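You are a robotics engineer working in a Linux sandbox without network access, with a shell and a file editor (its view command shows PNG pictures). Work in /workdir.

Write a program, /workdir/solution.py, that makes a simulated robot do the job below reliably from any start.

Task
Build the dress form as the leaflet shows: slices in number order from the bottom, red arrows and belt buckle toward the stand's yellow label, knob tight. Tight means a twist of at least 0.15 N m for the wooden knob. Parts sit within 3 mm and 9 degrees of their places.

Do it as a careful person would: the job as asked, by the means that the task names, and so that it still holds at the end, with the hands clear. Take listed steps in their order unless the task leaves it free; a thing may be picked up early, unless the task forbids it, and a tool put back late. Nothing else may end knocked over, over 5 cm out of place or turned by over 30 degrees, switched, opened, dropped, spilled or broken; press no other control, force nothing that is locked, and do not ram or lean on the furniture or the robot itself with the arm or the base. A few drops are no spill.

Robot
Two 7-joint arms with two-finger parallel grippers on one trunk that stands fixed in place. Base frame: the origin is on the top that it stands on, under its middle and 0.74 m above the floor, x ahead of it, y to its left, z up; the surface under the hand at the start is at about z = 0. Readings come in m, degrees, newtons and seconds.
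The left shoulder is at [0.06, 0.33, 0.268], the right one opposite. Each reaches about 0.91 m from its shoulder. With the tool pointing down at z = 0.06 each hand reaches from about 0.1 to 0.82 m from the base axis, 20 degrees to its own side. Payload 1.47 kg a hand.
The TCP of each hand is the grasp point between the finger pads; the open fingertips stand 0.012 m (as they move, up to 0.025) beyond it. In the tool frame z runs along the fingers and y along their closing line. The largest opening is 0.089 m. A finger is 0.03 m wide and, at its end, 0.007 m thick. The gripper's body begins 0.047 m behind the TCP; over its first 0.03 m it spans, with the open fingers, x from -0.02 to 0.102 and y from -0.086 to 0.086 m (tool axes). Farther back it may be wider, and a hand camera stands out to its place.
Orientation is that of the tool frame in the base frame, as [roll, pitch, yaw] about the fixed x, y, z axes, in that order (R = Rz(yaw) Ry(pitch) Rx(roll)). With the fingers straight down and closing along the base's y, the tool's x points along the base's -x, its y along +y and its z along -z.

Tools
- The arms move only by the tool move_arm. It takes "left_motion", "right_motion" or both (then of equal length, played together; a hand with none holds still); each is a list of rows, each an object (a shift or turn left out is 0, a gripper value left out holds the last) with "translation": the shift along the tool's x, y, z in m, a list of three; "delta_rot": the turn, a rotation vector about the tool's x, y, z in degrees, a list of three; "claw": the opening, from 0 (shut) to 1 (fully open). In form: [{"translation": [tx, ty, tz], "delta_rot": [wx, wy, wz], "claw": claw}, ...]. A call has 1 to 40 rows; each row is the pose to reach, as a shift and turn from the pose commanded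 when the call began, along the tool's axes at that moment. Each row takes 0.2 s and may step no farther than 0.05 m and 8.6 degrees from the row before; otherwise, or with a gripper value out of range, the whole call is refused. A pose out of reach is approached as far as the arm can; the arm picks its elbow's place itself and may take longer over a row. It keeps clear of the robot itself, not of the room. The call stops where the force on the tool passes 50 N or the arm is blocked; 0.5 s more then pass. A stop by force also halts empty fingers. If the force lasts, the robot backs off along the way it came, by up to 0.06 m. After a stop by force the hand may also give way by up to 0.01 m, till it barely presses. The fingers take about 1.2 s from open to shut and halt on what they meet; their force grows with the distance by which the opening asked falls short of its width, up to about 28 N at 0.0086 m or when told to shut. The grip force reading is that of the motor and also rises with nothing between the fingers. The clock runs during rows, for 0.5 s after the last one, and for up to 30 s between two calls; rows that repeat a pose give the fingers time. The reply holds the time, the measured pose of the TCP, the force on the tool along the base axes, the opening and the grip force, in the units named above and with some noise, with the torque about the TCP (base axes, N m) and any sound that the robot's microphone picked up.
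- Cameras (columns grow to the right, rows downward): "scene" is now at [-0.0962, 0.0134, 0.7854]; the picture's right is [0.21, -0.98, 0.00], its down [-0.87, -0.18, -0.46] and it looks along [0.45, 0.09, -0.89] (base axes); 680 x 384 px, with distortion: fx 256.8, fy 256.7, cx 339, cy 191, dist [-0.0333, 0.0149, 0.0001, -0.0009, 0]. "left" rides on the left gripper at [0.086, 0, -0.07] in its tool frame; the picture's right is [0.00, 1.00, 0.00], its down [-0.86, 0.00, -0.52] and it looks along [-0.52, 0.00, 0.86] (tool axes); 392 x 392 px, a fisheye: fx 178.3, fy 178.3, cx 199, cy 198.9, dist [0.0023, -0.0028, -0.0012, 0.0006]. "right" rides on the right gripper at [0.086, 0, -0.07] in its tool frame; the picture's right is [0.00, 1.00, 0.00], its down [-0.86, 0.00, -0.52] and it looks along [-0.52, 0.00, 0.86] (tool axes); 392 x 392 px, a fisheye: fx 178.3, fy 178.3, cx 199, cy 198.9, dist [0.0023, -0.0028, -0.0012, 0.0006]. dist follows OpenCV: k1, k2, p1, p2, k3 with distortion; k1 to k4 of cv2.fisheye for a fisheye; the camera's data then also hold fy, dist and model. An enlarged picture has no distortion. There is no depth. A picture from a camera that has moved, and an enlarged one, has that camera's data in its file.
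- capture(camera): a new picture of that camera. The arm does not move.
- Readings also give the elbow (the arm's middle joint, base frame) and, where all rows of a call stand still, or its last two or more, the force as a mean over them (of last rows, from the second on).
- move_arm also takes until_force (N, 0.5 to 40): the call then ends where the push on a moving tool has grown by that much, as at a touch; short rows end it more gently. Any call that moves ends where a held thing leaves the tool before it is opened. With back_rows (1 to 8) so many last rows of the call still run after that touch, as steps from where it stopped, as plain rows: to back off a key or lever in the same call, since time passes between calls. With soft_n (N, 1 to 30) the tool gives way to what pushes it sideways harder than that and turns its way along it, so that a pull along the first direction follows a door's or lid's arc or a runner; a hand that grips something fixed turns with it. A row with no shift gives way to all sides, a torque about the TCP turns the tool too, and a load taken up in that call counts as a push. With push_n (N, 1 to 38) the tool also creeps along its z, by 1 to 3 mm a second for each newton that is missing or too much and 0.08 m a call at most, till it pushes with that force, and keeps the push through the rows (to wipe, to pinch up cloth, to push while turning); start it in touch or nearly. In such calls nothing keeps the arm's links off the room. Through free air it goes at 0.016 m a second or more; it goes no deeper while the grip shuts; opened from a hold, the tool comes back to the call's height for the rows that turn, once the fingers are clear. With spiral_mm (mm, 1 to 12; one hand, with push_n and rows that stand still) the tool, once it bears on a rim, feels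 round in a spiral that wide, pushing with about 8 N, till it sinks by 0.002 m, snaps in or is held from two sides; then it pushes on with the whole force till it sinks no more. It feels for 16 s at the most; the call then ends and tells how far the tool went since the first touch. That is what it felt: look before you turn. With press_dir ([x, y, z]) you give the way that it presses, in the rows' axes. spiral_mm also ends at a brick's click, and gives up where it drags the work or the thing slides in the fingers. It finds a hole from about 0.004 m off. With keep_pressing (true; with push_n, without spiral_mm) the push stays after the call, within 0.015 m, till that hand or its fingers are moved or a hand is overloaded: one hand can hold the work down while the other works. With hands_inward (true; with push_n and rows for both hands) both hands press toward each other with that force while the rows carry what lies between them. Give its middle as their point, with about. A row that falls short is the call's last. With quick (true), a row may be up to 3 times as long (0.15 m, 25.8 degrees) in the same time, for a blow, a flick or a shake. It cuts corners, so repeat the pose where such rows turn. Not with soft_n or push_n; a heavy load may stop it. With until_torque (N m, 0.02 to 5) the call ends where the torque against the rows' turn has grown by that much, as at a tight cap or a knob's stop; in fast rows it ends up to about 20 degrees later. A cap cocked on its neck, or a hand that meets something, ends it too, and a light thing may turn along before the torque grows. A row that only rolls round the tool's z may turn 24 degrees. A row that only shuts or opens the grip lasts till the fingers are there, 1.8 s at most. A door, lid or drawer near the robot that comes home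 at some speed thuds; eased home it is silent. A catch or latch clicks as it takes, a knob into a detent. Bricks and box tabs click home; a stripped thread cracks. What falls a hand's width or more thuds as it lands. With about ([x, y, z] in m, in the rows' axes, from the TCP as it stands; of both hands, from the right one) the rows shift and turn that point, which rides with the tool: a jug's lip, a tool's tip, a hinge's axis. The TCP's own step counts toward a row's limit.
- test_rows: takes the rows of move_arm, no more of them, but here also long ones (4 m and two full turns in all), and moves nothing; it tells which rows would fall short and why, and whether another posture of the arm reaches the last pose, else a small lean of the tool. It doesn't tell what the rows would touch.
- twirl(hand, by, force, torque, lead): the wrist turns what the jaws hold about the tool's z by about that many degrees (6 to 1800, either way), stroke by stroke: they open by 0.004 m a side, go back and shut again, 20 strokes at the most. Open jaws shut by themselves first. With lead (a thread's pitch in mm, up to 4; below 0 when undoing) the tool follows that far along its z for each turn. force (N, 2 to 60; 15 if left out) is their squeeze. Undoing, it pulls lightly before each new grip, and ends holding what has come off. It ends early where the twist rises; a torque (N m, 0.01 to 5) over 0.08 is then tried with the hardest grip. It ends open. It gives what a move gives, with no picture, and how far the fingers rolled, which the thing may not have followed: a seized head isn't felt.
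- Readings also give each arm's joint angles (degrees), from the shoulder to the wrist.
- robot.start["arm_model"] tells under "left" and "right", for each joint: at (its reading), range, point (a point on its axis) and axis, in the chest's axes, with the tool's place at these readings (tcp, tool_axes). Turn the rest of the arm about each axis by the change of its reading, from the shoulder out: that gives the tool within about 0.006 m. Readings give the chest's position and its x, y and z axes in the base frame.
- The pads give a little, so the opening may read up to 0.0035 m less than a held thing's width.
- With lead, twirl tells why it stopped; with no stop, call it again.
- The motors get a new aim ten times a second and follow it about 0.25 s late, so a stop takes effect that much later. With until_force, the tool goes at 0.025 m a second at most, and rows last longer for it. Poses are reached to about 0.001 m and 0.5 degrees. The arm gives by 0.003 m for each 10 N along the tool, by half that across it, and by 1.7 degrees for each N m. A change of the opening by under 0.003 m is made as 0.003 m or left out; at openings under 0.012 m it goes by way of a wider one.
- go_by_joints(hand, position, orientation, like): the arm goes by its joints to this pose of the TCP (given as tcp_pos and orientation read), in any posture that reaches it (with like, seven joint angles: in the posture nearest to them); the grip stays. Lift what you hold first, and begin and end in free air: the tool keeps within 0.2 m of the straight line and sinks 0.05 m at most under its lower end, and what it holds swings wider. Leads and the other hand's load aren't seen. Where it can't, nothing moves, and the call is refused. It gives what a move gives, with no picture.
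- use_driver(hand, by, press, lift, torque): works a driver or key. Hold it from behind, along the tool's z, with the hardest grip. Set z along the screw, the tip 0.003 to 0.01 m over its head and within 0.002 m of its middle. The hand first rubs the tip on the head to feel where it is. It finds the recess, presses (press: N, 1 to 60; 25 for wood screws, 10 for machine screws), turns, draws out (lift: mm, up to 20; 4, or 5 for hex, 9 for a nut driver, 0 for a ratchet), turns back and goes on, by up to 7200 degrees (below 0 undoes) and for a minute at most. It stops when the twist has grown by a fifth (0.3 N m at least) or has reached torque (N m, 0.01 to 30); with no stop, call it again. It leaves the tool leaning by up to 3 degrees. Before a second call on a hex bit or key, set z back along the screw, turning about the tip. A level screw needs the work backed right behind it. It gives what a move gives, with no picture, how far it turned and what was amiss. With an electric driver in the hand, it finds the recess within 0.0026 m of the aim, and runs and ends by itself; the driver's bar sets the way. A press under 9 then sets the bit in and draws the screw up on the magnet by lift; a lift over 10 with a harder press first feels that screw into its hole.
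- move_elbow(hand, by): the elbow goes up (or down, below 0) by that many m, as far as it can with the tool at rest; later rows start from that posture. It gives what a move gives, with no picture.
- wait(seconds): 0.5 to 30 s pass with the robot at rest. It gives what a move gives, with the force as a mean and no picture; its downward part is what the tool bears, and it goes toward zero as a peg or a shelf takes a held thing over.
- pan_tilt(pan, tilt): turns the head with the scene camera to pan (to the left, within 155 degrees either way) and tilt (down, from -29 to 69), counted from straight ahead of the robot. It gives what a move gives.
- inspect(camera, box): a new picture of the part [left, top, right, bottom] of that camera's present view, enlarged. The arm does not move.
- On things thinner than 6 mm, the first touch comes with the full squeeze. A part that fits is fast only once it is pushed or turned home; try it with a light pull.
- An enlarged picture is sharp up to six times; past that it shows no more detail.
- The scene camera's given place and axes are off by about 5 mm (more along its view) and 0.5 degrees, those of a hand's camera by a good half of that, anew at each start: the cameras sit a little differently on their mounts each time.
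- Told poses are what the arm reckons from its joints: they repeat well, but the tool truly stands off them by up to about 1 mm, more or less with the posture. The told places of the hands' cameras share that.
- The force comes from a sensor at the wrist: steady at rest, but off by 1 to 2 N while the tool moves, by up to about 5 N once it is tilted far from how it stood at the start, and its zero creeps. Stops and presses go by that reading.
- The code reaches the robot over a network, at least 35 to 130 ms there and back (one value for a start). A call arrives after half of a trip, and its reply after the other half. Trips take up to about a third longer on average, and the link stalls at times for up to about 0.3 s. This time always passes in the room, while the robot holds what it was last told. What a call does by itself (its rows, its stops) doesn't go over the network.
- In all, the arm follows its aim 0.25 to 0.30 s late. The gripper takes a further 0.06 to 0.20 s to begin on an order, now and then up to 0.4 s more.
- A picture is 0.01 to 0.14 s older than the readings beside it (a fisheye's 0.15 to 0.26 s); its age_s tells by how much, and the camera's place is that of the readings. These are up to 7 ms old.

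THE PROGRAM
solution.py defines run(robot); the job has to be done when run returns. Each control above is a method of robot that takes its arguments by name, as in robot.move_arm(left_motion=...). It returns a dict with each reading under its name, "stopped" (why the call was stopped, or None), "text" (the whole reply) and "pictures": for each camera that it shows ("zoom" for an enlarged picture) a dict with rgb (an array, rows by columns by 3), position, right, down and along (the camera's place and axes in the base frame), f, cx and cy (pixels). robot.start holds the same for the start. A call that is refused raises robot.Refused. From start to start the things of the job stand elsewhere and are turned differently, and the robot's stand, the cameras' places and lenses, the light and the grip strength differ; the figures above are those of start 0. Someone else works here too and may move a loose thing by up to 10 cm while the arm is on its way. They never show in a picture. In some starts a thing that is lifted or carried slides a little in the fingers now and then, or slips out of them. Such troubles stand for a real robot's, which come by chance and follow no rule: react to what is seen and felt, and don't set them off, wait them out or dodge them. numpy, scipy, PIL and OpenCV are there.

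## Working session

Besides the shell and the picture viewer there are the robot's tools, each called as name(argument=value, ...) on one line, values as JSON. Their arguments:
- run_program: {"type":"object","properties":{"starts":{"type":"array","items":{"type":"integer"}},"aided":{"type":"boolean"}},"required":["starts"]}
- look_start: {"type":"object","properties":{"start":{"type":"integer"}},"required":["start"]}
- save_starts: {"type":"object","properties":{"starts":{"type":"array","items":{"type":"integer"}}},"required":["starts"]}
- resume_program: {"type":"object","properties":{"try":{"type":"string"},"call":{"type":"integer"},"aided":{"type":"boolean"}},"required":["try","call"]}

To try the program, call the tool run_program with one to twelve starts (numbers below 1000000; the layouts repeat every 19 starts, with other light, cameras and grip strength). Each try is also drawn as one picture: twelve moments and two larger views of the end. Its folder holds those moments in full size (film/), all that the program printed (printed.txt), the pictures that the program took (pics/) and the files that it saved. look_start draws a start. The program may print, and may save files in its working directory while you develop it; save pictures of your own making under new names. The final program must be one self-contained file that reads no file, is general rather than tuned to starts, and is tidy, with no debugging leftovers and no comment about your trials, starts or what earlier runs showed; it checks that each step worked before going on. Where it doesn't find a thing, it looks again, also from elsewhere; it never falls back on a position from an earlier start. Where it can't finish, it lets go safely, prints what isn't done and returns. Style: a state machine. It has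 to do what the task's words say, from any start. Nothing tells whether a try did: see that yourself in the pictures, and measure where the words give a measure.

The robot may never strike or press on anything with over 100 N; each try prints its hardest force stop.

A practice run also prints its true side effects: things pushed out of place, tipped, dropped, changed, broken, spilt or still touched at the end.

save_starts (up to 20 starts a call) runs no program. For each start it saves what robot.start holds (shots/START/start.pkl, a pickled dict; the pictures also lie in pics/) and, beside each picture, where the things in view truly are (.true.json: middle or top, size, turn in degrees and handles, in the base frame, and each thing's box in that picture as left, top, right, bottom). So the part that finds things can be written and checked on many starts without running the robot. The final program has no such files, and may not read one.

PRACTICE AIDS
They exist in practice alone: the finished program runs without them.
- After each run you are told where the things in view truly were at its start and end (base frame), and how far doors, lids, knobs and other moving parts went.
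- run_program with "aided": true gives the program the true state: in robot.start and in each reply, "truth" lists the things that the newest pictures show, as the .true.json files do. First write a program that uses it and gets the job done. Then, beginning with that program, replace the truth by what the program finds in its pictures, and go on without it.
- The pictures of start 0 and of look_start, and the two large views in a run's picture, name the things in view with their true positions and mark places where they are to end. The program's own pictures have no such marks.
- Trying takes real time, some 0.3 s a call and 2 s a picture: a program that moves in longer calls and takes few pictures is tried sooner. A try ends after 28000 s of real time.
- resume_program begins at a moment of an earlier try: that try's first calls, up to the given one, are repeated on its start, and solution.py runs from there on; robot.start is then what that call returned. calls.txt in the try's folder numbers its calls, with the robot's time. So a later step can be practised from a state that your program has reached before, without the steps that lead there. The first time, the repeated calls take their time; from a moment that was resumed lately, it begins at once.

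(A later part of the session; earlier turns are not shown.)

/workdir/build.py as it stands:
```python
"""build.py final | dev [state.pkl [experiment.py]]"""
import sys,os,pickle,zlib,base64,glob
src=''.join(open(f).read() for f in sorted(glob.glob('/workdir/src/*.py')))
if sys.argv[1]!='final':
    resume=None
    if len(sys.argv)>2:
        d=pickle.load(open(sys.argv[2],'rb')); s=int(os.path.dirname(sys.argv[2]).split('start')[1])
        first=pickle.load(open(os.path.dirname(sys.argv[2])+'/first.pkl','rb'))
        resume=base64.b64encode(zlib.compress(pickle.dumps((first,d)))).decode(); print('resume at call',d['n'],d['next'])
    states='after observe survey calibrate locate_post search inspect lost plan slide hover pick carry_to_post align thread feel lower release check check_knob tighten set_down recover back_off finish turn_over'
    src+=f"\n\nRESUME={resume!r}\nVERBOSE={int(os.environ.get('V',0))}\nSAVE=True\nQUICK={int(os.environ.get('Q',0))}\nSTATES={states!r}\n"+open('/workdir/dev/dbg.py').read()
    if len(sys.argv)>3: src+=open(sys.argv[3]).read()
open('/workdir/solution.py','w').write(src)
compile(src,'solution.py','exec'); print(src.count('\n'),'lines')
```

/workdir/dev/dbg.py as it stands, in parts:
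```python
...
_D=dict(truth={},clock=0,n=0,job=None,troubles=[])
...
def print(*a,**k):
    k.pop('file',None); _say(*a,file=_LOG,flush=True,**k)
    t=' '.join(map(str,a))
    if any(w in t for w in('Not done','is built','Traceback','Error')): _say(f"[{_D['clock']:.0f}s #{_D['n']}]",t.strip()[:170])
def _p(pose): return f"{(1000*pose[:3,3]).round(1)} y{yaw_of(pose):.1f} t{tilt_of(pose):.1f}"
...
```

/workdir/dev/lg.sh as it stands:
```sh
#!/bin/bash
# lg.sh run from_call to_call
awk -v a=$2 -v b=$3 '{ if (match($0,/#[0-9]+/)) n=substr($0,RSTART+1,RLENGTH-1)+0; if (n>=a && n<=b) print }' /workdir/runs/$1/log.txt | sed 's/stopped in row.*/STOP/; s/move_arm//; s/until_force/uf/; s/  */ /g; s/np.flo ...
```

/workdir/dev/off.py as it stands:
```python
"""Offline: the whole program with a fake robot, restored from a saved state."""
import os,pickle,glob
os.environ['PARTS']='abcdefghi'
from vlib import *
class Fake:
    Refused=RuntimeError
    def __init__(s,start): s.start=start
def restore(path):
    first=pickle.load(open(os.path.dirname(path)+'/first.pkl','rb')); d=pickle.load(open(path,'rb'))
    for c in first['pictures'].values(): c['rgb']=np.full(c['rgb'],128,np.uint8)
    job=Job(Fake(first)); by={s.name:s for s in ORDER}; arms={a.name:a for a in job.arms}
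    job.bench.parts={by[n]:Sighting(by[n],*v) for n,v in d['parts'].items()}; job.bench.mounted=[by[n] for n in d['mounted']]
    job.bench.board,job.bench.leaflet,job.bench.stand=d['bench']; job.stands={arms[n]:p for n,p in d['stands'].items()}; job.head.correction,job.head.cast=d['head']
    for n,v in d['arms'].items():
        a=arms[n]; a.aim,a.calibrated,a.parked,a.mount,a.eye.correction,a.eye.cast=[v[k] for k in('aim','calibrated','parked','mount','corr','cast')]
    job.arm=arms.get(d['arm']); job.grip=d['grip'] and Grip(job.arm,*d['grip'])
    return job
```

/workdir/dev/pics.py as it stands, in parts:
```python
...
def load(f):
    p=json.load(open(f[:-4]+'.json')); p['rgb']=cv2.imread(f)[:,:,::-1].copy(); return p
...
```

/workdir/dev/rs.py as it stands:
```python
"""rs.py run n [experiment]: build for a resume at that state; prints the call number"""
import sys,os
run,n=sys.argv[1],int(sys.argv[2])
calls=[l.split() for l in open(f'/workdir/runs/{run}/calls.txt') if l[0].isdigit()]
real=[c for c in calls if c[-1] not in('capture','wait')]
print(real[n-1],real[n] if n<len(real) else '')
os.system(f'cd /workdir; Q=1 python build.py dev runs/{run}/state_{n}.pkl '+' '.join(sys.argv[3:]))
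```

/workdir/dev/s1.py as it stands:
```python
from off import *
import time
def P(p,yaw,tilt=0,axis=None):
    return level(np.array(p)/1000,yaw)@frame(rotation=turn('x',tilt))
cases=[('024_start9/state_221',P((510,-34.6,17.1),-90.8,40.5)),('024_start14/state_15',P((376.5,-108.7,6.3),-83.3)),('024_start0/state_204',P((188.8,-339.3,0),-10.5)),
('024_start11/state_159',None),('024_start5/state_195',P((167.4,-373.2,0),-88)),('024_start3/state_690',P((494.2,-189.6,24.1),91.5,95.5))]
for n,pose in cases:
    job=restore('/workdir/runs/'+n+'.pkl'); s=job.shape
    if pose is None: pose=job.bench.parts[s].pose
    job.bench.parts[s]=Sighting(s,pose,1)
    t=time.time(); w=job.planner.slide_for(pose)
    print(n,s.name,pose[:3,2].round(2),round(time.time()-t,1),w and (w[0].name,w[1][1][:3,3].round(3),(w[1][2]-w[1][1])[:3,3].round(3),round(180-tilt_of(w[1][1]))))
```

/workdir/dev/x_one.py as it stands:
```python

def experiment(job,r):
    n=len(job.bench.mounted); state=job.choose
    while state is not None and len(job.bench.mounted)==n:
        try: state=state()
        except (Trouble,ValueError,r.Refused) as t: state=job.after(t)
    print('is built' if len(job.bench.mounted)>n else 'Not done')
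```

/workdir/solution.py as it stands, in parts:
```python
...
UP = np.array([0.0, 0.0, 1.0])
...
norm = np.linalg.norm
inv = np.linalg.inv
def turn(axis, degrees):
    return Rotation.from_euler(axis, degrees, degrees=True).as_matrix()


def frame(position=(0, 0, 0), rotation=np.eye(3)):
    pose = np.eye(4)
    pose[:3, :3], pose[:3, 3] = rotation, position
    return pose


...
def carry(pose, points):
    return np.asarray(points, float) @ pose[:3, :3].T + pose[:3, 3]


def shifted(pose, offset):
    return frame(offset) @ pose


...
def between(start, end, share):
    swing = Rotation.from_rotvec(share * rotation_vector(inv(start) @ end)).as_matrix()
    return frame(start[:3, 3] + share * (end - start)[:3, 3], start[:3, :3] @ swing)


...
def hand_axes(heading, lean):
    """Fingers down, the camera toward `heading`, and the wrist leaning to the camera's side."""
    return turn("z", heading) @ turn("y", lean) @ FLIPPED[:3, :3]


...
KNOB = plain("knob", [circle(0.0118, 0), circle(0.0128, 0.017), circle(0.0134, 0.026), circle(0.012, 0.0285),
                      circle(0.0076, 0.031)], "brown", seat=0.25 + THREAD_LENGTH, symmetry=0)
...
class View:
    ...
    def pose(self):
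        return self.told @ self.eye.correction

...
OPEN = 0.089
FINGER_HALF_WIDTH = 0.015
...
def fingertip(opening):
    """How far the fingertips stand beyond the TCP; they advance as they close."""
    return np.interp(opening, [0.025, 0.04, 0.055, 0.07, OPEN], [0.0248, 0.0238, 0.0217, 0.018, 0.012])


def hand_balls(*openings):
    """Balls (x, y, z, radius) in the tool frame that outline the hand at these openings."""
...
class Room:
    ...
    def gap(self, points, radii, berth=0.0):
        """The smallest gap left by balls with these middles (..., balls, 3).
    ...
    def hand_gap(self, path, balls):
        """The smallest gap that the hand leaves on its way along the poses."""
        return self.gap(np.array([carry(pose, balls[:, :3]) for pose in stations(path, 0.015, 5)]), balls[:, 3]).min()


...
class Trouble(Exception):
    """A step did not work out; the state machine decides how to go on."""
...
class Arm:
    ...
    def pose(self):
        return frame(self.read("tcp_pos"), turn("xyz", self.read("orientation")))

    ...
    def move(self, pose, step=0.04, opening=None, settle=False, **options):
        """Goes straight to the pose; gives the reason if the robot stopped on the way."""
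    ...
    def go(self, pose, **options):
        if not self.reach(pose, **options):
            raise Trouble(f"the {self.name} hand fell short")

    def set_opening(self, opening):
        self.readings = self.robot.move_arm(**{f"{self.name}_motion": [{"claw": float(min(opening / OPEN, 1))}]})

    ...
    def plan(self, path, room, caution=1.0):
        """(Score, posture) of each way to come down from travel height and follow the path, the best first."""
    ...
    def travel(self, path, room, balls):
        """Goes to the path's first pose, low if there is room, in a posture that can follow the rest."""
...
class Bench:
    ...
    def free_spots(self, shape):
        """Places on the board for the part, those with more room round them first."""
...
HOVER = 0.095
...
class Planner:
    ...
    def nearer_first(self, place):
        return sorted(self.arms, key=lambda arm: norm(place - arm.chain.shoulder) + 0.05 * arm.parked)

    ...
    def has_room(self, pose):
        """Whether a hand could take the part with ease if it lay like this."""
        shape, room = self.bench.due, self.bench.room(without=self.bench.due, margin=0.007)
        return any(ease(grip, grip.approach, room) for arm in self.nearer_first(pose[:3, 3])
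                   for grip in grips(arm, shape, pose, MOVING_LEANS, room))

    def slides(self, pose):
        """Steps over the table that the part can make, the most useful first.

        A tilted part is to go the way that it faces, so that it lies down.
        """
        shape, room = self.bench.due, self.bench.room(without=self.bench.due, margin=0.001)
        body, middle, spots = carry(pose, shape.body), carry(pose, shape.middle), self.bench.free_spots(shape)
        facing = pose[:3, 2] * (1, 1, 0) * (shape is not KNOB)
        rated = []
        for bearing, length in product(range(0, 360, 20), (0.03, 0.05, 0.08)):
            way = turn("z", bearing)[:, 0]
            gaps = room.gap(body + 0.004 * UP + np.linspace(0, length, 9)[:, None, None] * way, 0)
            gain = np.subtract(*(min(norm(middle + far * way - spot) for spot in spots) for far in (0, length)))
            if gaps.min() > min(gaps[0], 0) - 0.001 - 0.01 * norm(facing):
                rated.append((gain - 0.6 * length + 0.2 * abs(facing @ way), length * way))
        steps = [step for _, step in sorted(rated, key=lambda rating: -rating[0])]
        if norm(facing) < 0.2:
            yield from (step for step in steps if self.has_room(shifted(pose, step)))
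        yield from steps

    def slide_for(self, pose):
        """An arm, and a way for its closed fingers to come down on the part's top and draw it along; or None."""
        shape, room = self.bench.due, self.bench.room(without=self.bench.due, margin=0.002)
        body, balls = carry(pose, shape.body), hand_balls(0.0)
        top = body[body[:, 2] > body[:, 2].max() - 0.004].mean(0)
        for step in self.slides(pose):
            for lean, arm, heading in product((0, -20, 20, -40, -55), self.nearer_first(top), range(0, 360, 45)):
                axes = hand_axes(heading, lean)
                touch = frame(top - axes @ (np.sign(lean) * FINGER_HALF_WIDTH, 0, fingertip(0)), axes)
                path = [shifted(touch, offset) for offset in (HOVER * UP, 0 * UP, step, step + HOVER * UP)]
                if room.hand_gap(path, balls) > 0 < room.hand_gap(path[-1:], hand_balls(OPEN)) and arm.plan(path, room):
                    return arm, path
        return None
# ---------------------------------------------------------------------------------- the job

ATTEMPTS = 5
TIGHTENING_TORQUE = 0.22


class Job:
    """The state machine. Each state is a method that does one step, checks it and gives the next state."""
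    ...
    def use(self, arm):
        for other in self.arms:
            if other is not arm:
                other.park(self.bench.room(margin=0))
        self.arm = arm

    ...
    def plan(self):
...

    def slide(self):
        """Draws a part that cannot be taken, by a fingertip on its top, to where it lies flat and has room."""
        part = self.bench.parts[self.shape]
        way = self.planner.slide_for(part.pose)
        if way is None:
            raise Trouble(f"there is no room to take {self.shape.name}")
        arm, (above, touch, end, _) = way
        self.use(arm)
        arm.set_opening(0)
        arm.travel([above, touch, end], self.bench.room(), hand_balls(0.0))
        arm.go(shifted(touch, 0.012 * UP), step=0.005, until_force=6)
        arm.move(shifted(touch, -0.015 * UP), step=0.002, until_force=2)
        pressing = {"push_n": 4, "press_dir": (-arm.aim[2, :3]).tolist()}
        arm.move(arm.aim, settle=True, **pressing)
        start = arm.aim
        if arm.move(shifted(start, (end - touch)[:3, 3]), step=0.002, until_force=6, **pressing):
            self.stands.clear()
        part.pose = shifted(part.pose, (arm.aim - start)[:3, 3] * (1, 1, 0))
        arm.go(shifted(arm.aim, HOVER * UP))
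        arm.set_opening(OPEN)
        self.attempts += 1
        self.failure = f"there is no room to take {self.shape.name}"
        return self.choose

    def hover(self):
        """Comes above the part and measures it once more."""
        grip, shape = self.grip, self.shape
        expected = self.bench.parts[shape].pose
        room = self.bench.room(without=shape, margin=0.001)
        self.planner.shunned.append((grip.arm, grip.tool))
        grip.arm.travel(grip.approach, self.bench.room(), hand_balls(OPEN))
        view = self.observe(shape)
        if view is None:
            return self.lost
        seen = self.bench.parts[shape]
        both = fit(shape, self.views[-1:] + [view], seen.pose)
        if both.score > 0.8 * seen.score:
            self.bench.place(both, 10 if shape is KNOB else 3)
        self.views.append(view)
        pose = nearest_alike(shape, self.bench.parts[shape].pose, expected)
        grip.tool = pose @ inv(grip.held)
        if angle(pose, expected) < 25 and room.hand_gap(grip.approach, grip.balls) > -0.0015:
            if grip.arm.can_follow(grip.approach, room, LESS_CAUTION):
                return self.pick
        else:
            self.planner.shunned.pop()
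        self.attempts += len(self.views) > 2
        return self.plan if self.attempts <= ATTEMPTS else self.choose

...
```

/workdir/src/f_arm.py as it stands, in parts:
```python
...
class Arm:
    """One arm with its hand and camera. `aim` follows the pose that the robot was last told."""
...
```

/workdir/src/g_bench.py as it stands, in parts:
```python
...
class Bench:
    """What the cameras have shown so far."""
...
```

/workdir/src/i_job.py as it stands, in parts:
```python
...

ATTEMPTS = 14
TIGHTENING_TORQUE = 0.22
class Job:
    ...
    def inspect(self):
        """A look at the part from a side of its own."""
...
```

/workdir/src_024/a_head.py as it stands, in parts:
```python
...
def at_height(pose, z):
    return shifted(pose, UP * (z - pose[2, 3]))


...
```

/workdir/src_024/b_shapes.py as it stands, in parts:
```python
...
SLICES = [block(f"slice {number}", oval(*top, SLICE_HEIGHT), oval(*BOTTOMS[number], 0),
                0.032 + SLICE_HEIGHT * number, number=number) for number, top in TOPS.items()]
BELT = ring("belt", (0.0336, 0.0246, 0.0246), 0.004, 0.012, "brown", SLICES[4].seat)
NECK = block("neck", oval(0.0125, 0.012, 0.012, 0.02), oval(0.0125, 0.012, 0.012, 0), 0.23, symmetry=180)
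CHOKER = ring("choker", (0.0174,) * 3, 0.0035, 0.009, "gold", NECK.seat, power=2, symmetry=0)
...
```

```bash
cd /workdir; python - <<'E'
import sys; sys.path.insert(0,'dev'); from ed import *
between(G,'    def slides(self, pose):',None,'''    def slides(self, pose):
        """Steps over the table that the part can make, the most useful first.

        A part that leans on the leaflet is to pass its end, and any other tilted one to go the way that it faces.
        """
        shape, room = self.bench.due, self.bench.room(without=self.bench.due, margin=0.001)
        body, middle, spots = carry(pose, shape.body), carry(pose, shape.middle), self.bench.free_spots(shape)
        facing = pose[:3, 2] * (1, 1, 0) * (shape is not KNOB)
        along, ahead, _ = carry(inv(self.bench.leaflet), middle)
        if norm(facing) > 0.2 and abs(along) < 0.23 and ahead > -0.025:
            ends = sorted((-0.27, 0.27), key=lambda end: abs(end - along))
            yield from ((end - along) * self.bench.leaflet[:3, 0] for end in ends)
        rated = []
        for bearing, length in product(range(0, 360, 20), (0.03, 0.05, 0.08)):
            way = turn("z", bearing)[:, 0]
            gaps = room.gap(body + 0.004 * UP + np.linspace(0, length, 9)[:, None, None] * way, 0)
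            gain = np.subtract(*(min(norm(middle + far * way - spot) for spot in spots) for far in (0, length)))
            if gaps.min() > min(gaps[0], 0) - 0.001 - 0.01 * norm(facing):
                rated.append((gain - 0.6 * length + 0.2 * abs(facing @ way), length * way))
        steps = [step for _, step in sorted(rated, key=lambda rating: -rating[0])]
        if norm(facing) < 0.2:
            yield from (step for step in steps if self.has_room(shifted(pose, step)))
        yield from steps

    def slide_for(self, pose):
        """An arm, a way for its closed fingers that slides the part, and whether they do it by its top; or None."""
        shape, balls = self.bench.due, hand_balls(0.0)
        crowded, room = self.bench.room(margin=0.001), self.bench.room(without=shape, margin=0.002)
        body, middle = carry(pose, shape.body), carry(pose, shape.middle)
        top = body[body[:, 2] > body[:, 2].max() - 0.004].mean(0)
        for step in self.slides(pose):
            way = step / norm(step)
            behind = middle - way * (((middle - body) @ way).max() + 0.021) - 0.2 * np.ptp(body[:, 2]) * UP
            bearing = np.degrees(np.arctan2(way[1], way[0]))
            for spot, lean, arm, side in product((behind, top), (0, -25, 25, -50), self.nearer_first(middle),
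                                                 range(0, 360, 45)):
                axes = hand_axes(bearing + side, lean)
                corner = axes @ (np.sign(lean) * FINGER_HALF_WIDTH, 0, fingertip(0))
                start, reach = frame(spot - corner, axes), step + 0.01 * way * (spot is behind)
                path = [shifted(start, offset) for offset in (HOVER * UP, 0 * UP, reach, reach + HOVER * UP)]
                clear = (spot is top or crowded.hand_gap(path[:2], balls) > 0) and room.hand_gap(path, balls) > 0
                if clear and room.hand_gap(path[-1:], hand_balls(OPEN)) > 0 and arm.plan(path, room):
                    return arm, path[:3], spot is top
        return None
''')
between(J,'    def slide(self):','    def hover','''    def slide(self):
        """Pushes or draws a part that cannot be taken to where it lies flat and has room."""
        part = self.bench.parts[self.shape]
        self.failure = f"there is no room to take {self.shape.name}"
        way = self.planner.slide_for(part.pose)
        if way is None:
            raise Trouble(self.failure)
        arm, (above, start, end), by_top = way
        self.use(arm)
        arm.set_opening(0)
        arm.travel([above, start, end], self.bench.room(), hand_balls(0.0))
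        arm.go(shifted(start, 0.012 * by_top * UP), step=0.005, until_force=6)
        step, pressing = (end - start)[:3, 3], {}
        if by_top:
            pressing = {"push_n": 3, "press_dir": (-start[2, :3]).tolist()}
            arm.move(shifted(start, -0.015 * UP), step=0.002, until_force=2)
            arm.move(arm.aim, settle=True, **pressing)
        start = arm.aim
        if arm.move(shifted(start, step), step=0.003, until_force=6, **pressing):
            self.stands.clear()
        part.pose = shifted(part.pose, (arm.aim - start)[:3, 3] * (1, 1, 0) - 0.01 * (not by_top) * step / norm(step))
        arm.go(shifted(arm.aim, 0.003 * (UP - step / norm(step))))
        arm.go(shifted(arm.aim, HOVER * UP))
        arm.set_opening(OPEN)
        self.attempts += 1
        return self.choose

''')
E
sed -i "s/('024_start11\/state_159',None)/('024_start11\/state_159',level((0.4529,0.0296,0.035),90)@frame(rotation=turn('x',143)))/; s/round(180-tilt_of(w\[1\]\[1\]))/round(180-tilt_of(w[1][1])),w[2]/" dev/s1.py; cd dev; python s1.py; cd ..;  python dev/rs.py 024_start9 221 dev/x_one.py; sed -i 's/^ATTEMPTS = 14/ATTEMPTS = 8/' solution.py
```

```text
024_start9/state_221 slice 2 [-0.65  0.01  0.76] 0.0 ('right', array([ 0.506, -0.099,  0.04 ]), array([0.   , 0.222, 0.   ]), 0, False)
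024_start14/state_15 slice 1 [0. 0. 1.] 0.1 ('right', array([ 0.378, -0.108,  0.049]), array([-0.023, -0.019,  0.   ]), 0, True)
024_start0/state_204 slice 3 [0. 0. 1.] 0.3 ('right', array([ 0.198, -0.338,  0.045]), array([0.038, 0.032, 0.   ]), 50, True)
024_start11/state_159 slice 2 [ 0.6 -0.  -0.8] 0.0 ('left', array([ 0.462, -0.035,  0.045]), array([-0.007,  0.256, -0.   ]), 0, False)
024_start5/state_195 slice 3 [0. 0. 1.] 0.6 ('right', array([ 0.191, -0.312,  0.033]), array([-0.007, -0.039,  0.   ]), 50, False)
024_start3/state_690 slice 9 [ 1.    0.03 -0.1 ] 0.0 ('right', array([ 0.503, -0.123,  0.036]), array([ 0.   , -0.256, -0.   ]), 0, False)
resume at call 221 choose
1892 lines
['229', '330.4', 's', 'inspect'] ['230', '337.4', 's', 'go_by_joints']
```

resume_program(try="024_start9", call=229, aided=true)

```text
start 9: the program ran to its end; ended at 470 s after 65 calls; force stops 0; side effects: none; picture: runs/027_start9/film.png
truly, at the start (base frame, m): dress form stand middle [0.336, -0.08, 0.138], turned -90.0 degrees; hem slice middle [0.348, -0.205, 0.015], turned -81.0 degrees; thigh slice middle [0.437, 0.077, 0.015], turned 95.0 degrees; hip slice middle [0.349, -0.31, 0.015], turned -85.0 degrees; high hip slice middle [0.231, 0.033, 0.015], turned 173.0 degrees; waist slice middle [0.209, -0.167, 0.015], turned 4.0 degrees; rib slice middle [0.232, -0.064, 0.015], turned -89.0 degrees; low bust slice middle [0.437, -0.309, 0.015], turned -104.0 degrees; high bust slice middle [0.342, 0.15, 0.015], turned -85.0 degrees; chest slice middle [0.439, -0.205, 0.015], turned -72.0 degrees; shoulder slice middle [0.346, 0.045, 0.015], turned -97.0 degrees; miniature belt middle [0.295, 0.253, 0.012], turned 86.0 degrees; neck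 block middle [0.494, 0.221, 0.014], turned 109.0 degrees; miniature choker middle [0.295, -0.418, 0.011], turned -101.0 degrees; wooden knob middle [0.128, -0.228, 0.016], turned 175.0 degrees; dress form board middle [0.346, -0.08, 0.003], turned -90.0 degrees
truly, at the end (base frame, m): dress form stand middle [0.336, -0.08, 0.138], turned -90.0 degrees; hem slice middle [0.338, -0.08, 0.065], turned -90.0 degrees; thigh slice middle [0.338, -0.08, 0.083], turned -90.0 degrees; hip slice middle [0.349, -0.31, 0.015], turned -85.0 degrees; high hip slice middle [0.231, 0.033, 0.015], turned 173.0 degrees; waist slice middle [0.209, -0.167, 0.015], turned 4.0 degrees; rib slice middle [0.232, -0.064, 0.015], turned -89.0 degrees; low bust slice middle [0.437, -0.309, 0.015], turned -104.0 degrees; high bust slice middle [0.342, 0.15, 0.015], turned -85.0 degrees; chest slice middle [0.439, -0.205, 0.015], turned -72.0 degrees; shoulder slice middle [0.346, 0.045, 0.015], turned -97.0 degrees; miniature belt middle [0.295, 0.253, 0.012], turned 86.0 degrees; neck block middle [0.496, 0.229, 0.013], turned 128.0 degrees; miniature choker middle [0.295, -0.418, 0.011], turned -101.0 degrees; wooden knob middle [0.128, -0.228, 0.016], turned 175.0 degrees; dress form board middle [0.346, -0.08, 0.003], turned -90.0 degrees
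[470s #286] is built
```

```bash
cd /workdir; dev/lg.sh 027_start9 0 400 | grep -v '^ [a-z]* [0-9]* *q' | head -60; python dev/rs.py 024_start0 204 dev/x_one.py; sed -i 's/^ATTEMPTS = 14/ATTEMPTS = 8/' solution.py
```

```text
resume left [200. 640. 420.] y0.0 t180.0 [200.9 640.2 420.3] y143.2 t179.8
resume right [ 200. -640. 420.] y0.0 t180.0 [ 200. -639.9 419.3] y-143.0 t179.8
[330s #221] inspect slice 2 a2
 #224 observe True q0.93 [510. -34.3 17.2] y-90.8 t40.6 ERR [-1. -0.5 -0.3] y-1 t42
[339s #224] plan slice 2 a2
[339s #224] slide slice 2 a2
 #229 right {'uf': 6} F[-0.9, -0.7, 1.1] T[0.11, -0.11, 0.0] w0.0 
 #230 right {'uf': 6} F[-0.5, -0.9, -0.3] T[0.13, -0.07, 0.01] w0.0 
[367s #233] inspect slice 2 a3
 #238 observe True q0.94 [516.7 179.3 1.4] y-96.4 t0.0 ERR [ 0.1 -1. 1.4] y1 t0
[378s #238] plan slice 2 a3
 grip left lean 0 head -96
[378s #238] hover slice 2 a3
 #242 observe True q0.93 [516.7 179.4 1. ] y-96.6 t0.0 ERR [ 0.2 -0.8 1. ] y0 t0
 final [516.7 179.3 1.3] y-96.6 t0.0 q0.93 ERR [ 0.2 -1. 1.3] y0 t0
[388s #242] pick slice 2 a3
 #244 left {'uf': 8} F[-0.3, -0.2, 0.4] T[0.02, -0.03, 0.01] w0.074 
 #245 left {'uf': 6} F[-0.4, 0.0, 0.2] T[0.01, -0.05, 0.01] w0.074 
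 width 0.0576 expected 0.0576
[398s #248] carry_to_post slice 2 a3
[398s #248] set_down slice 2 a3
 #253 left {'uf': 4} F[-0.1, -0.4, 0.1] T[-0.01, -0.02, 0.01] w0.0576 load [ 253.8 -256.5 7.4] y-90.0 t0.2 STOP
 laid [ 253.8 -256. 6. ] y-89.9 t0.0
[417s #257] inspect slice 2 a4
 #262 observe True q0.92 [ 253.6 -255.7 5.9] y-90.0 t0.0 ERR [-0.9 -0.7 -0.1] y-0 t0
[428s #262] plan slice 2 a4
 grip right lean 38 head 90
[428s #262] hover slice 2 a4
 #266 observe True q0.93 [ 253.7 -255.9 6.5] y-89.8 t0.0 ERR [-0.8 -0.9 0.5] y0 t0
 final [ 253.5 -256. 6.4] y-90.0 t0.0 q0.94 ERR [-1. -1. 0.4] y-0 t0
[436s #266] pick slice 2 a4
 #268 right {'uf': 8} F[-0.4, -0.4, -0.4] T[0.01, -0.03, 0.04] w0.074 
 #269 right {'uf': 6} F[-0.3, -0.4, -0.1] T[0.06, -0.01, 0.04] w0.074 
 width 0.0576 expected 0.0576
[448s #272] carry_to_post slice 2 a4
 #276 measure_load slice 2 q0.91 [334.8 -79.5 289. ] y-89.9 t0.3 moved [-0.1 -0.8 -0.4] [ 0.1 -0.2 0.1] ERR [-0.7 -0.5 0. ] y0 t0
[454s #276] thread slice 2 a4
 #280 right {'uf': 4} F[-0.4, -0.4, -0.7] T[0.05, -0.03, 0.04] w0.0576 load [334.9 -80.1 248.7] y-90.0 t0.2 
[461s #280] lower slice 2 a4
 #281 right {'soft_n': 2} F[-0.3, -0.6, -0.7] T[0.07, -0.02, 0.02] w0.0576 load [334.9 -80.2 80.9] y-90.0 t0.2 
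 #282 right {'uf': 5} F[-0.7, -0.2, 0.2] T[0.02, -0.04, 0.05] w0.0576 load [335. -80.4 73.8] y-90.0 t0.2 STOP
[466s #282] release slice 2 a4
[470s #285] check slice 2 a4
 #286 find_on_post slice 2 q0.86 [335.3 -80.4 74.5] y-89.9 t0.2 moved [0.4 0.5 0.5] [ 0. -0.2 0. ] ERR [-0.2 -0.3 0.5] y0 t0
is built
calls 286 clock 470.4
resume at call 204 choose
1892 lines
['211', '355.9', 's', 'inspect'] ['212', '361.9', 's', 'move_arm']
```

resume_program(try="024_start0", call=211, aided=true)

```text
start 0: the program ran to its end; ended at 602 s after 140 calls; force stops 0; side effects: none; picture: runs/028_start0/film.png
truly, at the start (base frame, m): dress form stand middle [0.286, 0.07, 0.138], turned -90.0 degrees; hem slice middle [0.298, -0.055, 0.015], turned -81.0 degrees; thigh slice middle [0.393, 0.195, 0.015], turned -104.0 degrees; hip slice middle [0.299, -0.16, 0.015], turned -85.0 degrees; high hip slice middle [0.203, 0.301, 0.015], turned -72.0 degrees; waist slice middle [0.176, 0.027, 0.015], turned 36.0 degrees; rib slice middle [0.247, 0.431, 0.013], turned 176.0 degrees; low bust slice middle [0.389, -0.181, 0.015], turned 67.0 degrees; high bust slice middle [0.166, 0.18, 0.015], turned 99.0 degrees; chest slice middle [0.389, -0.055, 0.015], turned -72.0 degrees; shoulder slice middle [0.296, 0.195, 0.015], turned -97.0 degrees; miniature belt middle [0.3, 0.347, 0.012], turned 161.0 degrees; neck block middle [0.43, 0.4, 0.016], turned 42.0 degrees; miniature choker middle [0.21, -0.247, 0.011], turned 163.0 degrees; wooden knob middle [0.128, -0.081, 0.016], turned 34.0 degrees; dress form leaflet middle [0.551, 0.08, 0.133], turned -91.0 degrees
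truly, at the end (base frame, m): dress form stand middle [0.287, 0.07, 0.138], turned -90.0 degrees; hem slice middle [0.288, 0.07, 0.065], turned -90.0 degrees; thigh slice middle [0.289, 0.07, 0.083], turned -90.0 degrees; hip slice middle [0.29, 0.07, 0.101], turned -90.0 degrees; high hip slice middle [0.203, 0.301, 0.015], turned -72.0 degrees; waist slice middle [0.176, 0.027, 0.015], turned 36.0 degrees; rib slice middle [0.247, 0.431, 0.013], turned 176.0 degrees; low bust slice middle [0.389, -0.181, 0.015], turned 67.0 degrees; high bust slice middle [0.166, 0.18, 0.015], turned 99.0 degrees; chest slice middle [0.389, -0.055, 0.015], turned -72.0 degrees; shoulder slice middle [0.329, 0.244, 0.015], turned -92.0 degrees; miniature belt middle [0.3, 0.347, 0.012], turned 161.0 degrees; neck block middle [0.43, 0.4, 0.016], turned 42.0 degrees; miniature choker middle [0.21, -0.247, 0.011], turned 163.0 degrees; wooden knob middle [0.128, -0.081, 0.016], turned 34.0 degrees; dress form board middle [0.296, 0.07, 0.003], turned -90.0 degrees
[602s #343] is built
```

```bash
cd /workdir; dev/lg.sh 028_start0 0 400 | grep -v '^ [a-z]* [0-9]* *q' | head -40; python dev/rs.py 024_start14 15; sed -i 's/^ATTEMPTS = 14/ATTEMPTS = 8/' solution.py
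```

```text
resume left [200. 640. 420.] y0.0 t180.0 [199.8 639.8 420.2] y-37.0 t179.8
resume right [ 200. -640. 420.] y0.0 t180.0 [ 200.4 -639.8 420. ] y90.0 t179.9
[359s #204] search slice 3 a1
[376s #214] inspect slice 3 a1
 #218 observe True q0.78 [ 197.2 -269.7 11.4] y-58.1 t20.4 ERR [-0.1 0.7 -0.4] y-3 t20
[383s #218] plan slice 3 a1
[383s #218] slide slice 3 a1
 #224 left {'uf': 6} F[0.4, 0.0, 0.2] T[0.02, 0.06, -0.03] w0.0 
 #225 left {'uf': 2} F[0.2, -0.1, 0.9] T[0.06, 0.05, -0.02] w0.0 STOP
 #226 left {'push_n': 3, 'press_dir': [-0.42261826174069955, -0.0, 0.9063077870366503]} F[0.3, 1.2, 3.7] T[0.09, 0.05, -0.02] w0.0 
 #227 left {'uf': 6, 'push_n': 3, 'press_dir': [-0.42261826174069955, -0.0, 0.9063077870366503]} F[0.1, -0.4, 1.0] T[0.04, 0.04, -0.02] w0.0
[412s #230] inspect slice 3 a2
 #236 observe True q0.76 [ 205.6 -255.8 14.8] y-61.9 t0.0 ERR [ 1.3 0.6 -0.2] y0 t0
[425s #236] plan slice 3 a2
 grip right lean -45 head 118
[425s #236] hover slice 3 a2
 #240 observe True q0.76 [ 206.6 -256.5 15.1] y-62.0 t0.0 ERR [ 2.3 -0.1 0.1] y-0 t0
[435s #240] plan slice 3 a2
[435s #240] slide slice 3 a2
 #246 left {'uf': 6} F[0.3, 0.0, 0.0] T[0.01, 0.03, -0.02] w0.0 
 #247 left {'uf': 2} F[0.4, 0.0, 0.3] T[0.03, 0.02, -0.02] w0.0 STOP
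 #248 left {'push_n': 3, 'press_dir': [-0.42261826174069944, -0.0, 0.90630778703665]} F[-0.7, -0.2, 3.5] T[0.04, 0.03, -0.01] w0.0 
 #249 left {'uf': 6, 'push_n': 3, 'press_dir': [-0.42261826174069944, -0.0, 0.90630778703665]} F[-0.5, 0.0, 1.3] T[0.05, 0.01, -0.01] w0.0 S
[464s #252] inspect slice 3 a3
 #257 observe True q0.75 [ 206. -255.4 15.1] y-68.1 t0.0 ERR [0.8 0.7 0.1] y-0 t0
[474s #257] plan slice 3 a3
 grip right lean -45 head -68
[474s #257] locate_post slice 3 a3
 #263 measure_stand slice 2 q0.65 [287.6 70. 74.4] y-89.1 t0.2 moved [0. 0.2 0.4] [ 0.1 -0.1 0.7] ERR [1. 0. 0.4] y1 t0
[485s #263] inspect slice 3 a3
 #265 observe True q0.79 [ 206.2 -255.8 15.5] y-67.5 t0.0 ERR [1. 0.3 0.5] y1 t0
[488s #265] plan slice 3 a3
 grip right lean -45 head -67
[488s #265] hover slice 3 a3
 #269 observe True q0.75 [ 205.8 -255.2 14.7] y-68.3 t0.0 ERR [ 0.5 0.9 -0.3] y-0 t0
 final [ 205.8 -255.4 15.3] y-68.1 t0.0 q0.78 ERR [0.6 0.7 0.3] y-0 t0
[497s #269] pick slice 3 a3
 #271 right {'uf': 8} F[-0.3, 0.0, 0.1] T[0.01, -0.04, 0.02] w0.0727 
 #272 right {'uf': 6} F[-0.2, 0.3, 0.3] T[-0.01, -0.02, 0.01] w0.0727 
 width 0.0555 expected 0.0566
resume at call 15 choose
1885 lines
['15', '13.6', 's', 'inspect'] ['16', '20.1', 's', 'move_arm']
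```

```bash
cd /workdir; cat > dev/x_drag.py <<'E'

def experiment(job,r):
    global product
    _product=product
    def product(*a):
        if len(a)==4 and len(a[0])==2 and isinstance(a[0][0],np.ndarray): a=(a[0][1:],)+a[1:]
        return _product(*a)
    for shape in (SLICES[1],BELT,CHOKER,NECK,KNOB,SLICES[9]):
        Bench.due=property(lambda s:shape); job.views=[]
        try:
            job.inspect(); a=dict(_D['truth'][shape]); p=job.bench.parts[shape].place; job.slide(); e=job.bench.parts[shape].place-p; job.inspect(); b=_D['truth'][shape]
            print('DRAG is built',shape.name,'meant',(1000*e).round(),'went',(1000*np.subtract(b['centre'],a['centre'])).round(),b['yaw']-a['yaw'],b.get('tilt'))
        except (Trouble,KeyError) as t: print('Error',repr(t))
E
python - <<'E'
import pickle
for n in (67,78,79):
    d=pickle.load(open(f'/workdir/runs/024_start0/state_{n}.pkl','rb')); print(n,d['next'],d['holding'])
E
python dev/rs.py 024_start0 79 dev/x_drag.py
```

```text
67 thread True
78 check False
79 choose False
resume at call 79 choose
1898 lines
['79', '147.2', 's', 'inspect'] ['80', '149.4', 's', 'move_arm']
```

resume_program(try="024_start0", call=79, aided=true)

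```text
start 0: the program ran to its end; ended at 379 s after 110 calls; force stops 0; side effects: none; picture: runs/029_start0/film.png
truly, at the start (base frame, m): dress form stand middle [0.286, 0.07, 0.138], turned -90.0 degrees; hem slice middle [0.298, -0.055, 0.015], turned -81.0 degrees; thigh slice middle [0.393, 0.195, 0.015], turned -104.0 degrees; hip slice middle [0.299, -0.16, 0.015], turned -85.0 degrees; high hip slice middle [0.203, 0.301, 0.015], turned -72.0 degrees; waist slice middle [0.176, 0.027, 0.015], turned 36.0 degrees; rib slice middle [0.247, 0.431, 0.013], turned 176.0 degrees; low bust slice middle [0.389, -0.181, 0.015], turned 67.0 degrees; high bust slice middle [0.166, 0.18, 0.015], turned 99.0 degrees; chest slice middle [0.389, -0.055, 0.015], turned -72.0 degrees; shoulder slice middle [0.296, 0.195, 0.015], turned -97.0 degrees; miniature belt middle [0.3, 0.347, 0.012], turned 161.0 degrees; neck block middle [0.43, 0.4, 0.016], turned 42.0 degrees; miniature choker middle [0.21, -0.247, 0.011], turned 163.0 degrees; wooden knob middle [0.128, -0.081, 0.016], turned 34.0 degrees; dress form leaflet middle [0.551, 0.08, 0.133], turned -91.0 degrees
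truly, at the end (base frame, m): dress form stand middle [0.286, 0.07, 0.138], turned -90.0 degrees; hem slice middle [0.288, 0.069, 0.065], turned -91.0 degrees; thigh slice middle [0.393, 0.195, 0.015], turned -104.0 degrees; hip slice middle [0.299, -0.16, 0.015], turned -85.0 degrees; high hip slice middle [0.203, 0.301, 0.015], turned -72.0 degrees; waist slice middle [0.176, 0.027, 0.015], turned 36.0 degrees; rib slice middle [0.247, 0.431, 0.013], turned 176.0 degrees; low bust slice middle [0.389, -0.181, 0.015], turned 67.0 degrees; high bust slice middle [0.166, 0.18, 0.015], turned 99.0 degrees; chest slice middle [0.389, -0.056, 0.015], turned -72.0 degrees; shoulder slice middle [0.329, 0.244, 0.015], turned -92.0 degrees; miniature belt middle [0.3, 0.347, 0.012], turned 161.0 degrees; neck block middle [0.43, 0.4, 0.016], turned 42.0 degrees; miniature choker middle [0.21, -0.247, 0.011], turned 163.0 degrees; wooden knob middle [0.142, -0.086, 0.016], turned 34.0 degrees; dress form board middle [0.296, 0.07, 0.003], turned -90.0 degrees
[184s #98] DRAG is built slice 2 meant [-1. -4.  0.] went [0. 0. 0.] 0.0 0
[217s #115] DRAG is built belt meant [0. 0. 0.] went [0. 0. 0.] 0.0 0
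[266s #136] DRAG is built choker meant [-4.  7.  0.] went [0. 0. 0.] 0.0 0
[302s #153] DRAG is built neck meant [-13. -10.   0.] went [0. 0. 0.] 0.0 0
[342s #171] DRAG is built knob meant [17. -6.  0.] went [14. -5.  0.] 0.0 0
[379s #189] DRAG is built slice 10 meant [-7.  0.  0.] went [0. 0. 0.] 0.0 0
```

```bash
cd /workdir; dev/lg.sh 029_start0 0 400 170 | grep 'DRAG\|Error\|push\|observe\|TROUBLE' | sed "s/'press_dir': [^]]*]//"
```

```text
 #85 observe True q0.92 [391.1 195.6 6.6] y-104.0 t0.0 ERR [0.5 0. 0.6] y0 t0
 #92 left {'push_n': 3, } F[-1.7, 0.3, 5.1] T[0.08, 0.04, 0.0] w0.0 
 #93 left {'uf': 6, 'push_n': 3, } F[0.0, -0.1, 0.4] T[-0.04, 0.01, 0.0] w0.0 STOP
 #98 observe True q0.92 [390.8 195.9 6.5] y-104.0 t0.0 ERR [0.2 0.3 0.5] y0 t0
DRAG is built slice 2 meant [-1. -4. 0.] went [0. 0. 0.] 0.0 0
 #102 observe True q0.95 [300.1 347.2 5.8] y161.7 t0.0 ERR [ 0.1 0.2 -0.2] y1 t0
 #109 left {'push_n': 3, } F[-0.9, 0.3, 3.6] T[0.01, 0.04, 0.0] w0.0 
 #110 left {'uf': 6, 'push_n': 3, } F[0.4, 0.7, -0.1] T[-0.06, 0.0, 0.0] w0.0 STOP
 #115 observe True q0.94 [299.6 346.4 5.8] y160.0 t0.0 ERR [-0.4 -0.6 -0.2] y-1 t0
DRAG is built belt meant [0. 0. 0.] went [0. 0. 0.] 0.0 0
 #120 observe True q1.00 [ 210.9 -246.5 7.5] y-1.5 t0.0 ERR [0.9 0.5 1. ] y0 t0
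 #128 left {'push_n': 3, } F[0.0, 1.9, 3.6] T[0.06, 0.08, 0.0] w0.0 
 #129 left {'uf': 6, 'push_n': 3, } F[-0.8, 1.1, 1.9] T[-0.03, 0.09, 0.0] w0.0 STOP
 #136 observe True q0.99 [ 211.4 -246.4 6.3] y-8.4 t0.0 ERR [ 1.4 0.6 -0.2] y-0 t0
DRAG is built choker meant [-4. 7. 0.] went [0. 0. 0.] 0.0 0
 #140 observe True q1.00 [430. 400.9 6.4] y41.9 t0.0 ERR [0. 0.9 0.4] y-0 t0
 #147 left {'push_n': 3, } F[-1.6, -0.2, 4.7] T[0.0, 0.09, 0.0] w0.0 
 #148 left {'uf': 6, 'push_n': 3, } F[-0.9, -1.0, 1.9] T[0.03, 0.01, -0.01] w0.0 STOP
 #153 observe True q0.99 [429.2 400.4 6.8] y42.1 t0.0 ERR [-0.8 0.4 0.8] y0 t0
DRAG is built neck meant [-13. -10. 0.] went [0. 0. 0.] 0.0 0
 #158 observe True q0.78 [128.9 -81.4 1.4] y-0.1 t0.0 ERR [ 0.9 -0.4 0.9] y0 t0
 #165 right {'push_n': 3, } F[-0.2, -0.6, 3.1] T[-0.05, 0.03, 0.0] w0.0 
 #166 right {'uf': 6, 'push_n': 3, } F[-0.3, -0.3, 1.3] T[0.02, 0.01, -0.01] w0.0 STOP
 #171 observe True q0.71 [142.8 -85.3 5.5] y-0.1 t0.0 ERR [0.8 0.7 5. ] y0 t0
DRAG is built knob meant [17. -6. 0.] went [14. -5. 0.] 0.0 0
 #176 observe True q0.84 [329.3 244.5 6.2] y-91.5 t0.0 ERR [0.3 0.5 0.2] y0 t0
 #183 left {'push_n': 3, } F[-1.2, 0.8, 3.2] T[-0.01, -0.02, 0.0] w0.0 
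 #184 left {'uf': 6, 'push_n': 3, } F[-0.9, 1.1, 3.3] T[-0.01, 0.06, -0.01] w0.0 STOP
 #189 observe True q0.83 [329.4 245. 6.5] y-91.7 t0.0 ERR [0.4 1. 0.5] y0 t0
DRAG is built slice 10 meant [-7. 0. 0.] went [0. 0. 0.] 0.0 0
```

```bash
cd /workdir; cat > dev/x_drag.py <<'E'

def experiment(job,r):
    global product
    _product=product
    def product(*a):
        if len(a)==4 and len(a[0])==2 and isinstance(a[0][0],np.ndarray): a=(a[0][1:],)+a[1:]
        return _product(*a)
    _move=Arm.move
    def move(s,pose,**k):
        if 'push_n' in k and 'until_force' in k:
            a=s.aim; k.pop('until_force'); k['push_n']=_D['push']
            for u in (0.25,0.5,1):
                p=at_height(between(a,pose,u),s.aim[2,3]); st=_move(s,p,**k); print('   push',_p(s.pose),s.readings['text'][:0],st)
            return st
        return _move(s,pose,**k)
    Arm.move=move
    for shape,_D['push'] in ((SLICES[1],3),(SLICES[9],1.5),(NECK,2)):
        Bench.due=property(lambda s:shape); job.views=[]
        try:
            job.inspect(); a=dict(_D['truth'][shape]); p=job.bench.parts[shape].place; job.slide(); e=job.bench.parts[shape].place-p; job.inspect(); b=_D['truth'][shape]
            print('DRAG is built',shape.name,'meant',(1000*e).round(),'went',(1000*np.subtract(b['centre'],a['centre'])).round(),b['yaw']-a['yaw'],b.get('tilt'))
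        except (Trouble,KeyError) as t: print('Error',repr(t))
E
python dev/rs.py 024_start0 79 dev/x_drag.py
```

```text
resume at call 79 choose
1907 lines
['79', '147.2', 's', 'inspect'] ['80', '149.4', 's', 'move_arm']
```

resume_program(try="024_start0", call=79, aided=true)

```text
start 0: the program ran to its end; ended at 260 s after 58 calls; force stops 0; side effects: none; picture: runs/030_start0/film.png
truly, at the start (base frame, m): dress form stand middle [0.286, 0.07, 0.138], turned -90.0 degrees; hem slice middle [0.298, -0.055, 0.015], turned -81.0 degrees; thigh slice middle [0.393, 0.195, 0.015], turned -104.0 degrees; hip slice middle [0.299, -0.16, 0.015], turned -85.0 degrees; high hip slice middle [0.203, 0.301, 0.015], turned -72.0 degrees; waist slice middle [0.176, 0.027, 0.015], turned 36.0 degrees; rib slice middle [0.247, 0.431, 0.013], turned 176.0 degrees; low bust slice middle [0.389, -0.181, 0.015], turned 67.0 degrees; high bust slice middle [0.166, 0.18, 0.015], turned 99.0 degrees; chest slice middle [0.389, -0.055, 0.015], turned -72.0 degrees; shoulder slice middle [0.296, 0.195, 0.015], turned -97.0 degrees; miniature belt middle [0.3, 0.347, 0.012], turned 161.0 degrees; neck block middle [0.43, 0.4, 0.016], turned 42.0 degrees; miniature choker middle [0.21, -0.247, 0.011], turned 163.0 degrees; wooden knob middle [0.128, -0.081, 0.016], turned 34.0 degrees; dress form leaflet middle [0.551, 0.08, 0.133], turned -91.0 degrees
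truly, at the end (base frame, m): dress form stand middle [0.286, 0.07, 0.138], turned -90.0 degrees; hem slice middle [0.288, 0.069, 0.065], turned -91.0 degrees; thigh slice middle [0.393, 0.194, 0.015], turned -104.0 degrees; hip slice middle [0.299, -0.16, 0.015], turned -85.0 degrees; high hip slice middle [0.203, 0.301, 0.015], turned -72.0 degrees; waist slice middle [0.176, 0.027, 0.015], turned 36.0 degrees; rib slice middle [0.247, 0.431, 0.013], turned 176.0 degrees; low bust slice middle [0.389, -0.181, 0.015], turned 67.0 degrees; high bust slice middle [0.166, 0.18, 0.015], turned 99.0 degrees; chest slice middle [0.389, -0.056, 0.015], turned -72.0 degrees; shoulder slice middle [0.329, 0.244, 0.015], turned -91.0 degrees; miniature belt middle [0.3, 0.347, 0.012], turned 161.0 degrees; neck block middle [0.461, 0.401, 0.013], turned 92.0 degrees; miniature choker middle [0.21, -0.247, 0.011], turned 163.0 degrees; wooden knob middle [0.128, -0.081, 0.016], turned 34.0 degrees; blue denim shorts middle [0.331, 0.606, 0.033], its own corners (two of the hem, then the upper outer ends) [[0.404, 0.667, 0.001], [0.287, 0.652, 0.001], [0.28, 0.586, 0.003], [0.453, 0.541, 0.006]], the middle of its top edge [0.291, 0.51, 0.001], 24% lying open
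[191s #101] DRAG is built slice 2 meant [-14. -79.   0.] went [ 0. -1.  0.] 0.0 0
[224s #119] DRAG is built slice 10 meant [-29.   0.   0.] went [0. 0. 0.] 1.0 0
[260s #137] DRAG is built neck meant [-81.   0.   0.] went [31.  1. -3.] 50.0 90
```

```bash
cd /workdir; dev/lg.sh 030_start0 0 400 170 | grep 'DRAG\|Error\|push\|TROUBLE' | sed "s/'press_dir': [^]]*]//"
```

```text
 #92 left {'push_n': 3, } F[-1.0, 0.4, 3.0] T[0.0, 0.02, 0.01] w0.0 
 #93 left {'push_n': 3, } F[-0.8, 1.8, 3.5] T[0.01, 0.01, -0.02] w0.0 
 push [390.3 175.6 48.2] y0.0 t180.0 None
 #94 left {'push_n': 3, } F[-1.2, 1.8, 3.6] T[0.04, -0.02, 0.01] w0.0 
 push [387.2 155.7 48.1] y80.0 t179.9 None
 #95 left {'push_n': 3, } F[0.5, 0.1, -0.2] T[-0.03, 0.05, -0.01] w0.0 
 push [380.7 115.4 39.6] y-100.0 t179.9 None
DRAG is built slice 2 meant [-14. -79. 0.] went [ 0. -1. 0.] 0.0 0
 #110 left {'push_n': 3, } F[-1.5, 1.2, 4.1] T[-0.04, -0.05, 0.01] w0.0 
 #111 left {'push_n': 1.5, } F[-0.6, 0.2, 1.6] T[0.04, -0.02, 0.0] w0.0 
 push [321.4 244.1 48.4] y0.2 t179.8 None
 #112 left {'push_n': 1.5, } F[2.1, 0.4, 2.6] T[0.0, 0.02, -0.01] w0.0 
 push [314.9 244.2 48.4] y0.2 t179.9 None
 #113 left {'push_n': 1.5, } F[1.5, 1.0, 3.5] T[-0.02, -0.1, 0.0] w0.0 
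 push [299.9 244.3 48.8] y0.2 t179.8 None
DRAG is built slice 10 meant [-29. 0. 0.] went [0. 0. 0.] 1.0 0
 #126 left {'push_n': 3, } F[-2.3, 0.7, 5.2] T[-0.04, 0.02, 0.01] w0.0 
 #127 left {'push_n': 2, } F[1.2, 0.4, 2.2] T[0.02, -0.02, 0.02] w0.0 
 push [409.6 401.2 50.5] y-89.9 t179.9 None
 #128 left {'push_n': 2, } F[-0.1, -0.1, -0.5] T[0.01, -0.01, 0.0] w0.0 
 push [389.8 400.4 49.6] y90.1 t179.9 None
 #129 left {'push_n': 2, } F[0.3, 0.3, -0.5] T[-0.05, 0.05, 0.01] w0.0 
 push [349.2 400.5 37.8] y180.0 t179.9 None
DRAG is built neck meant [-81. 0. 0.] went [31. 1. -3.] 50.0 90
```

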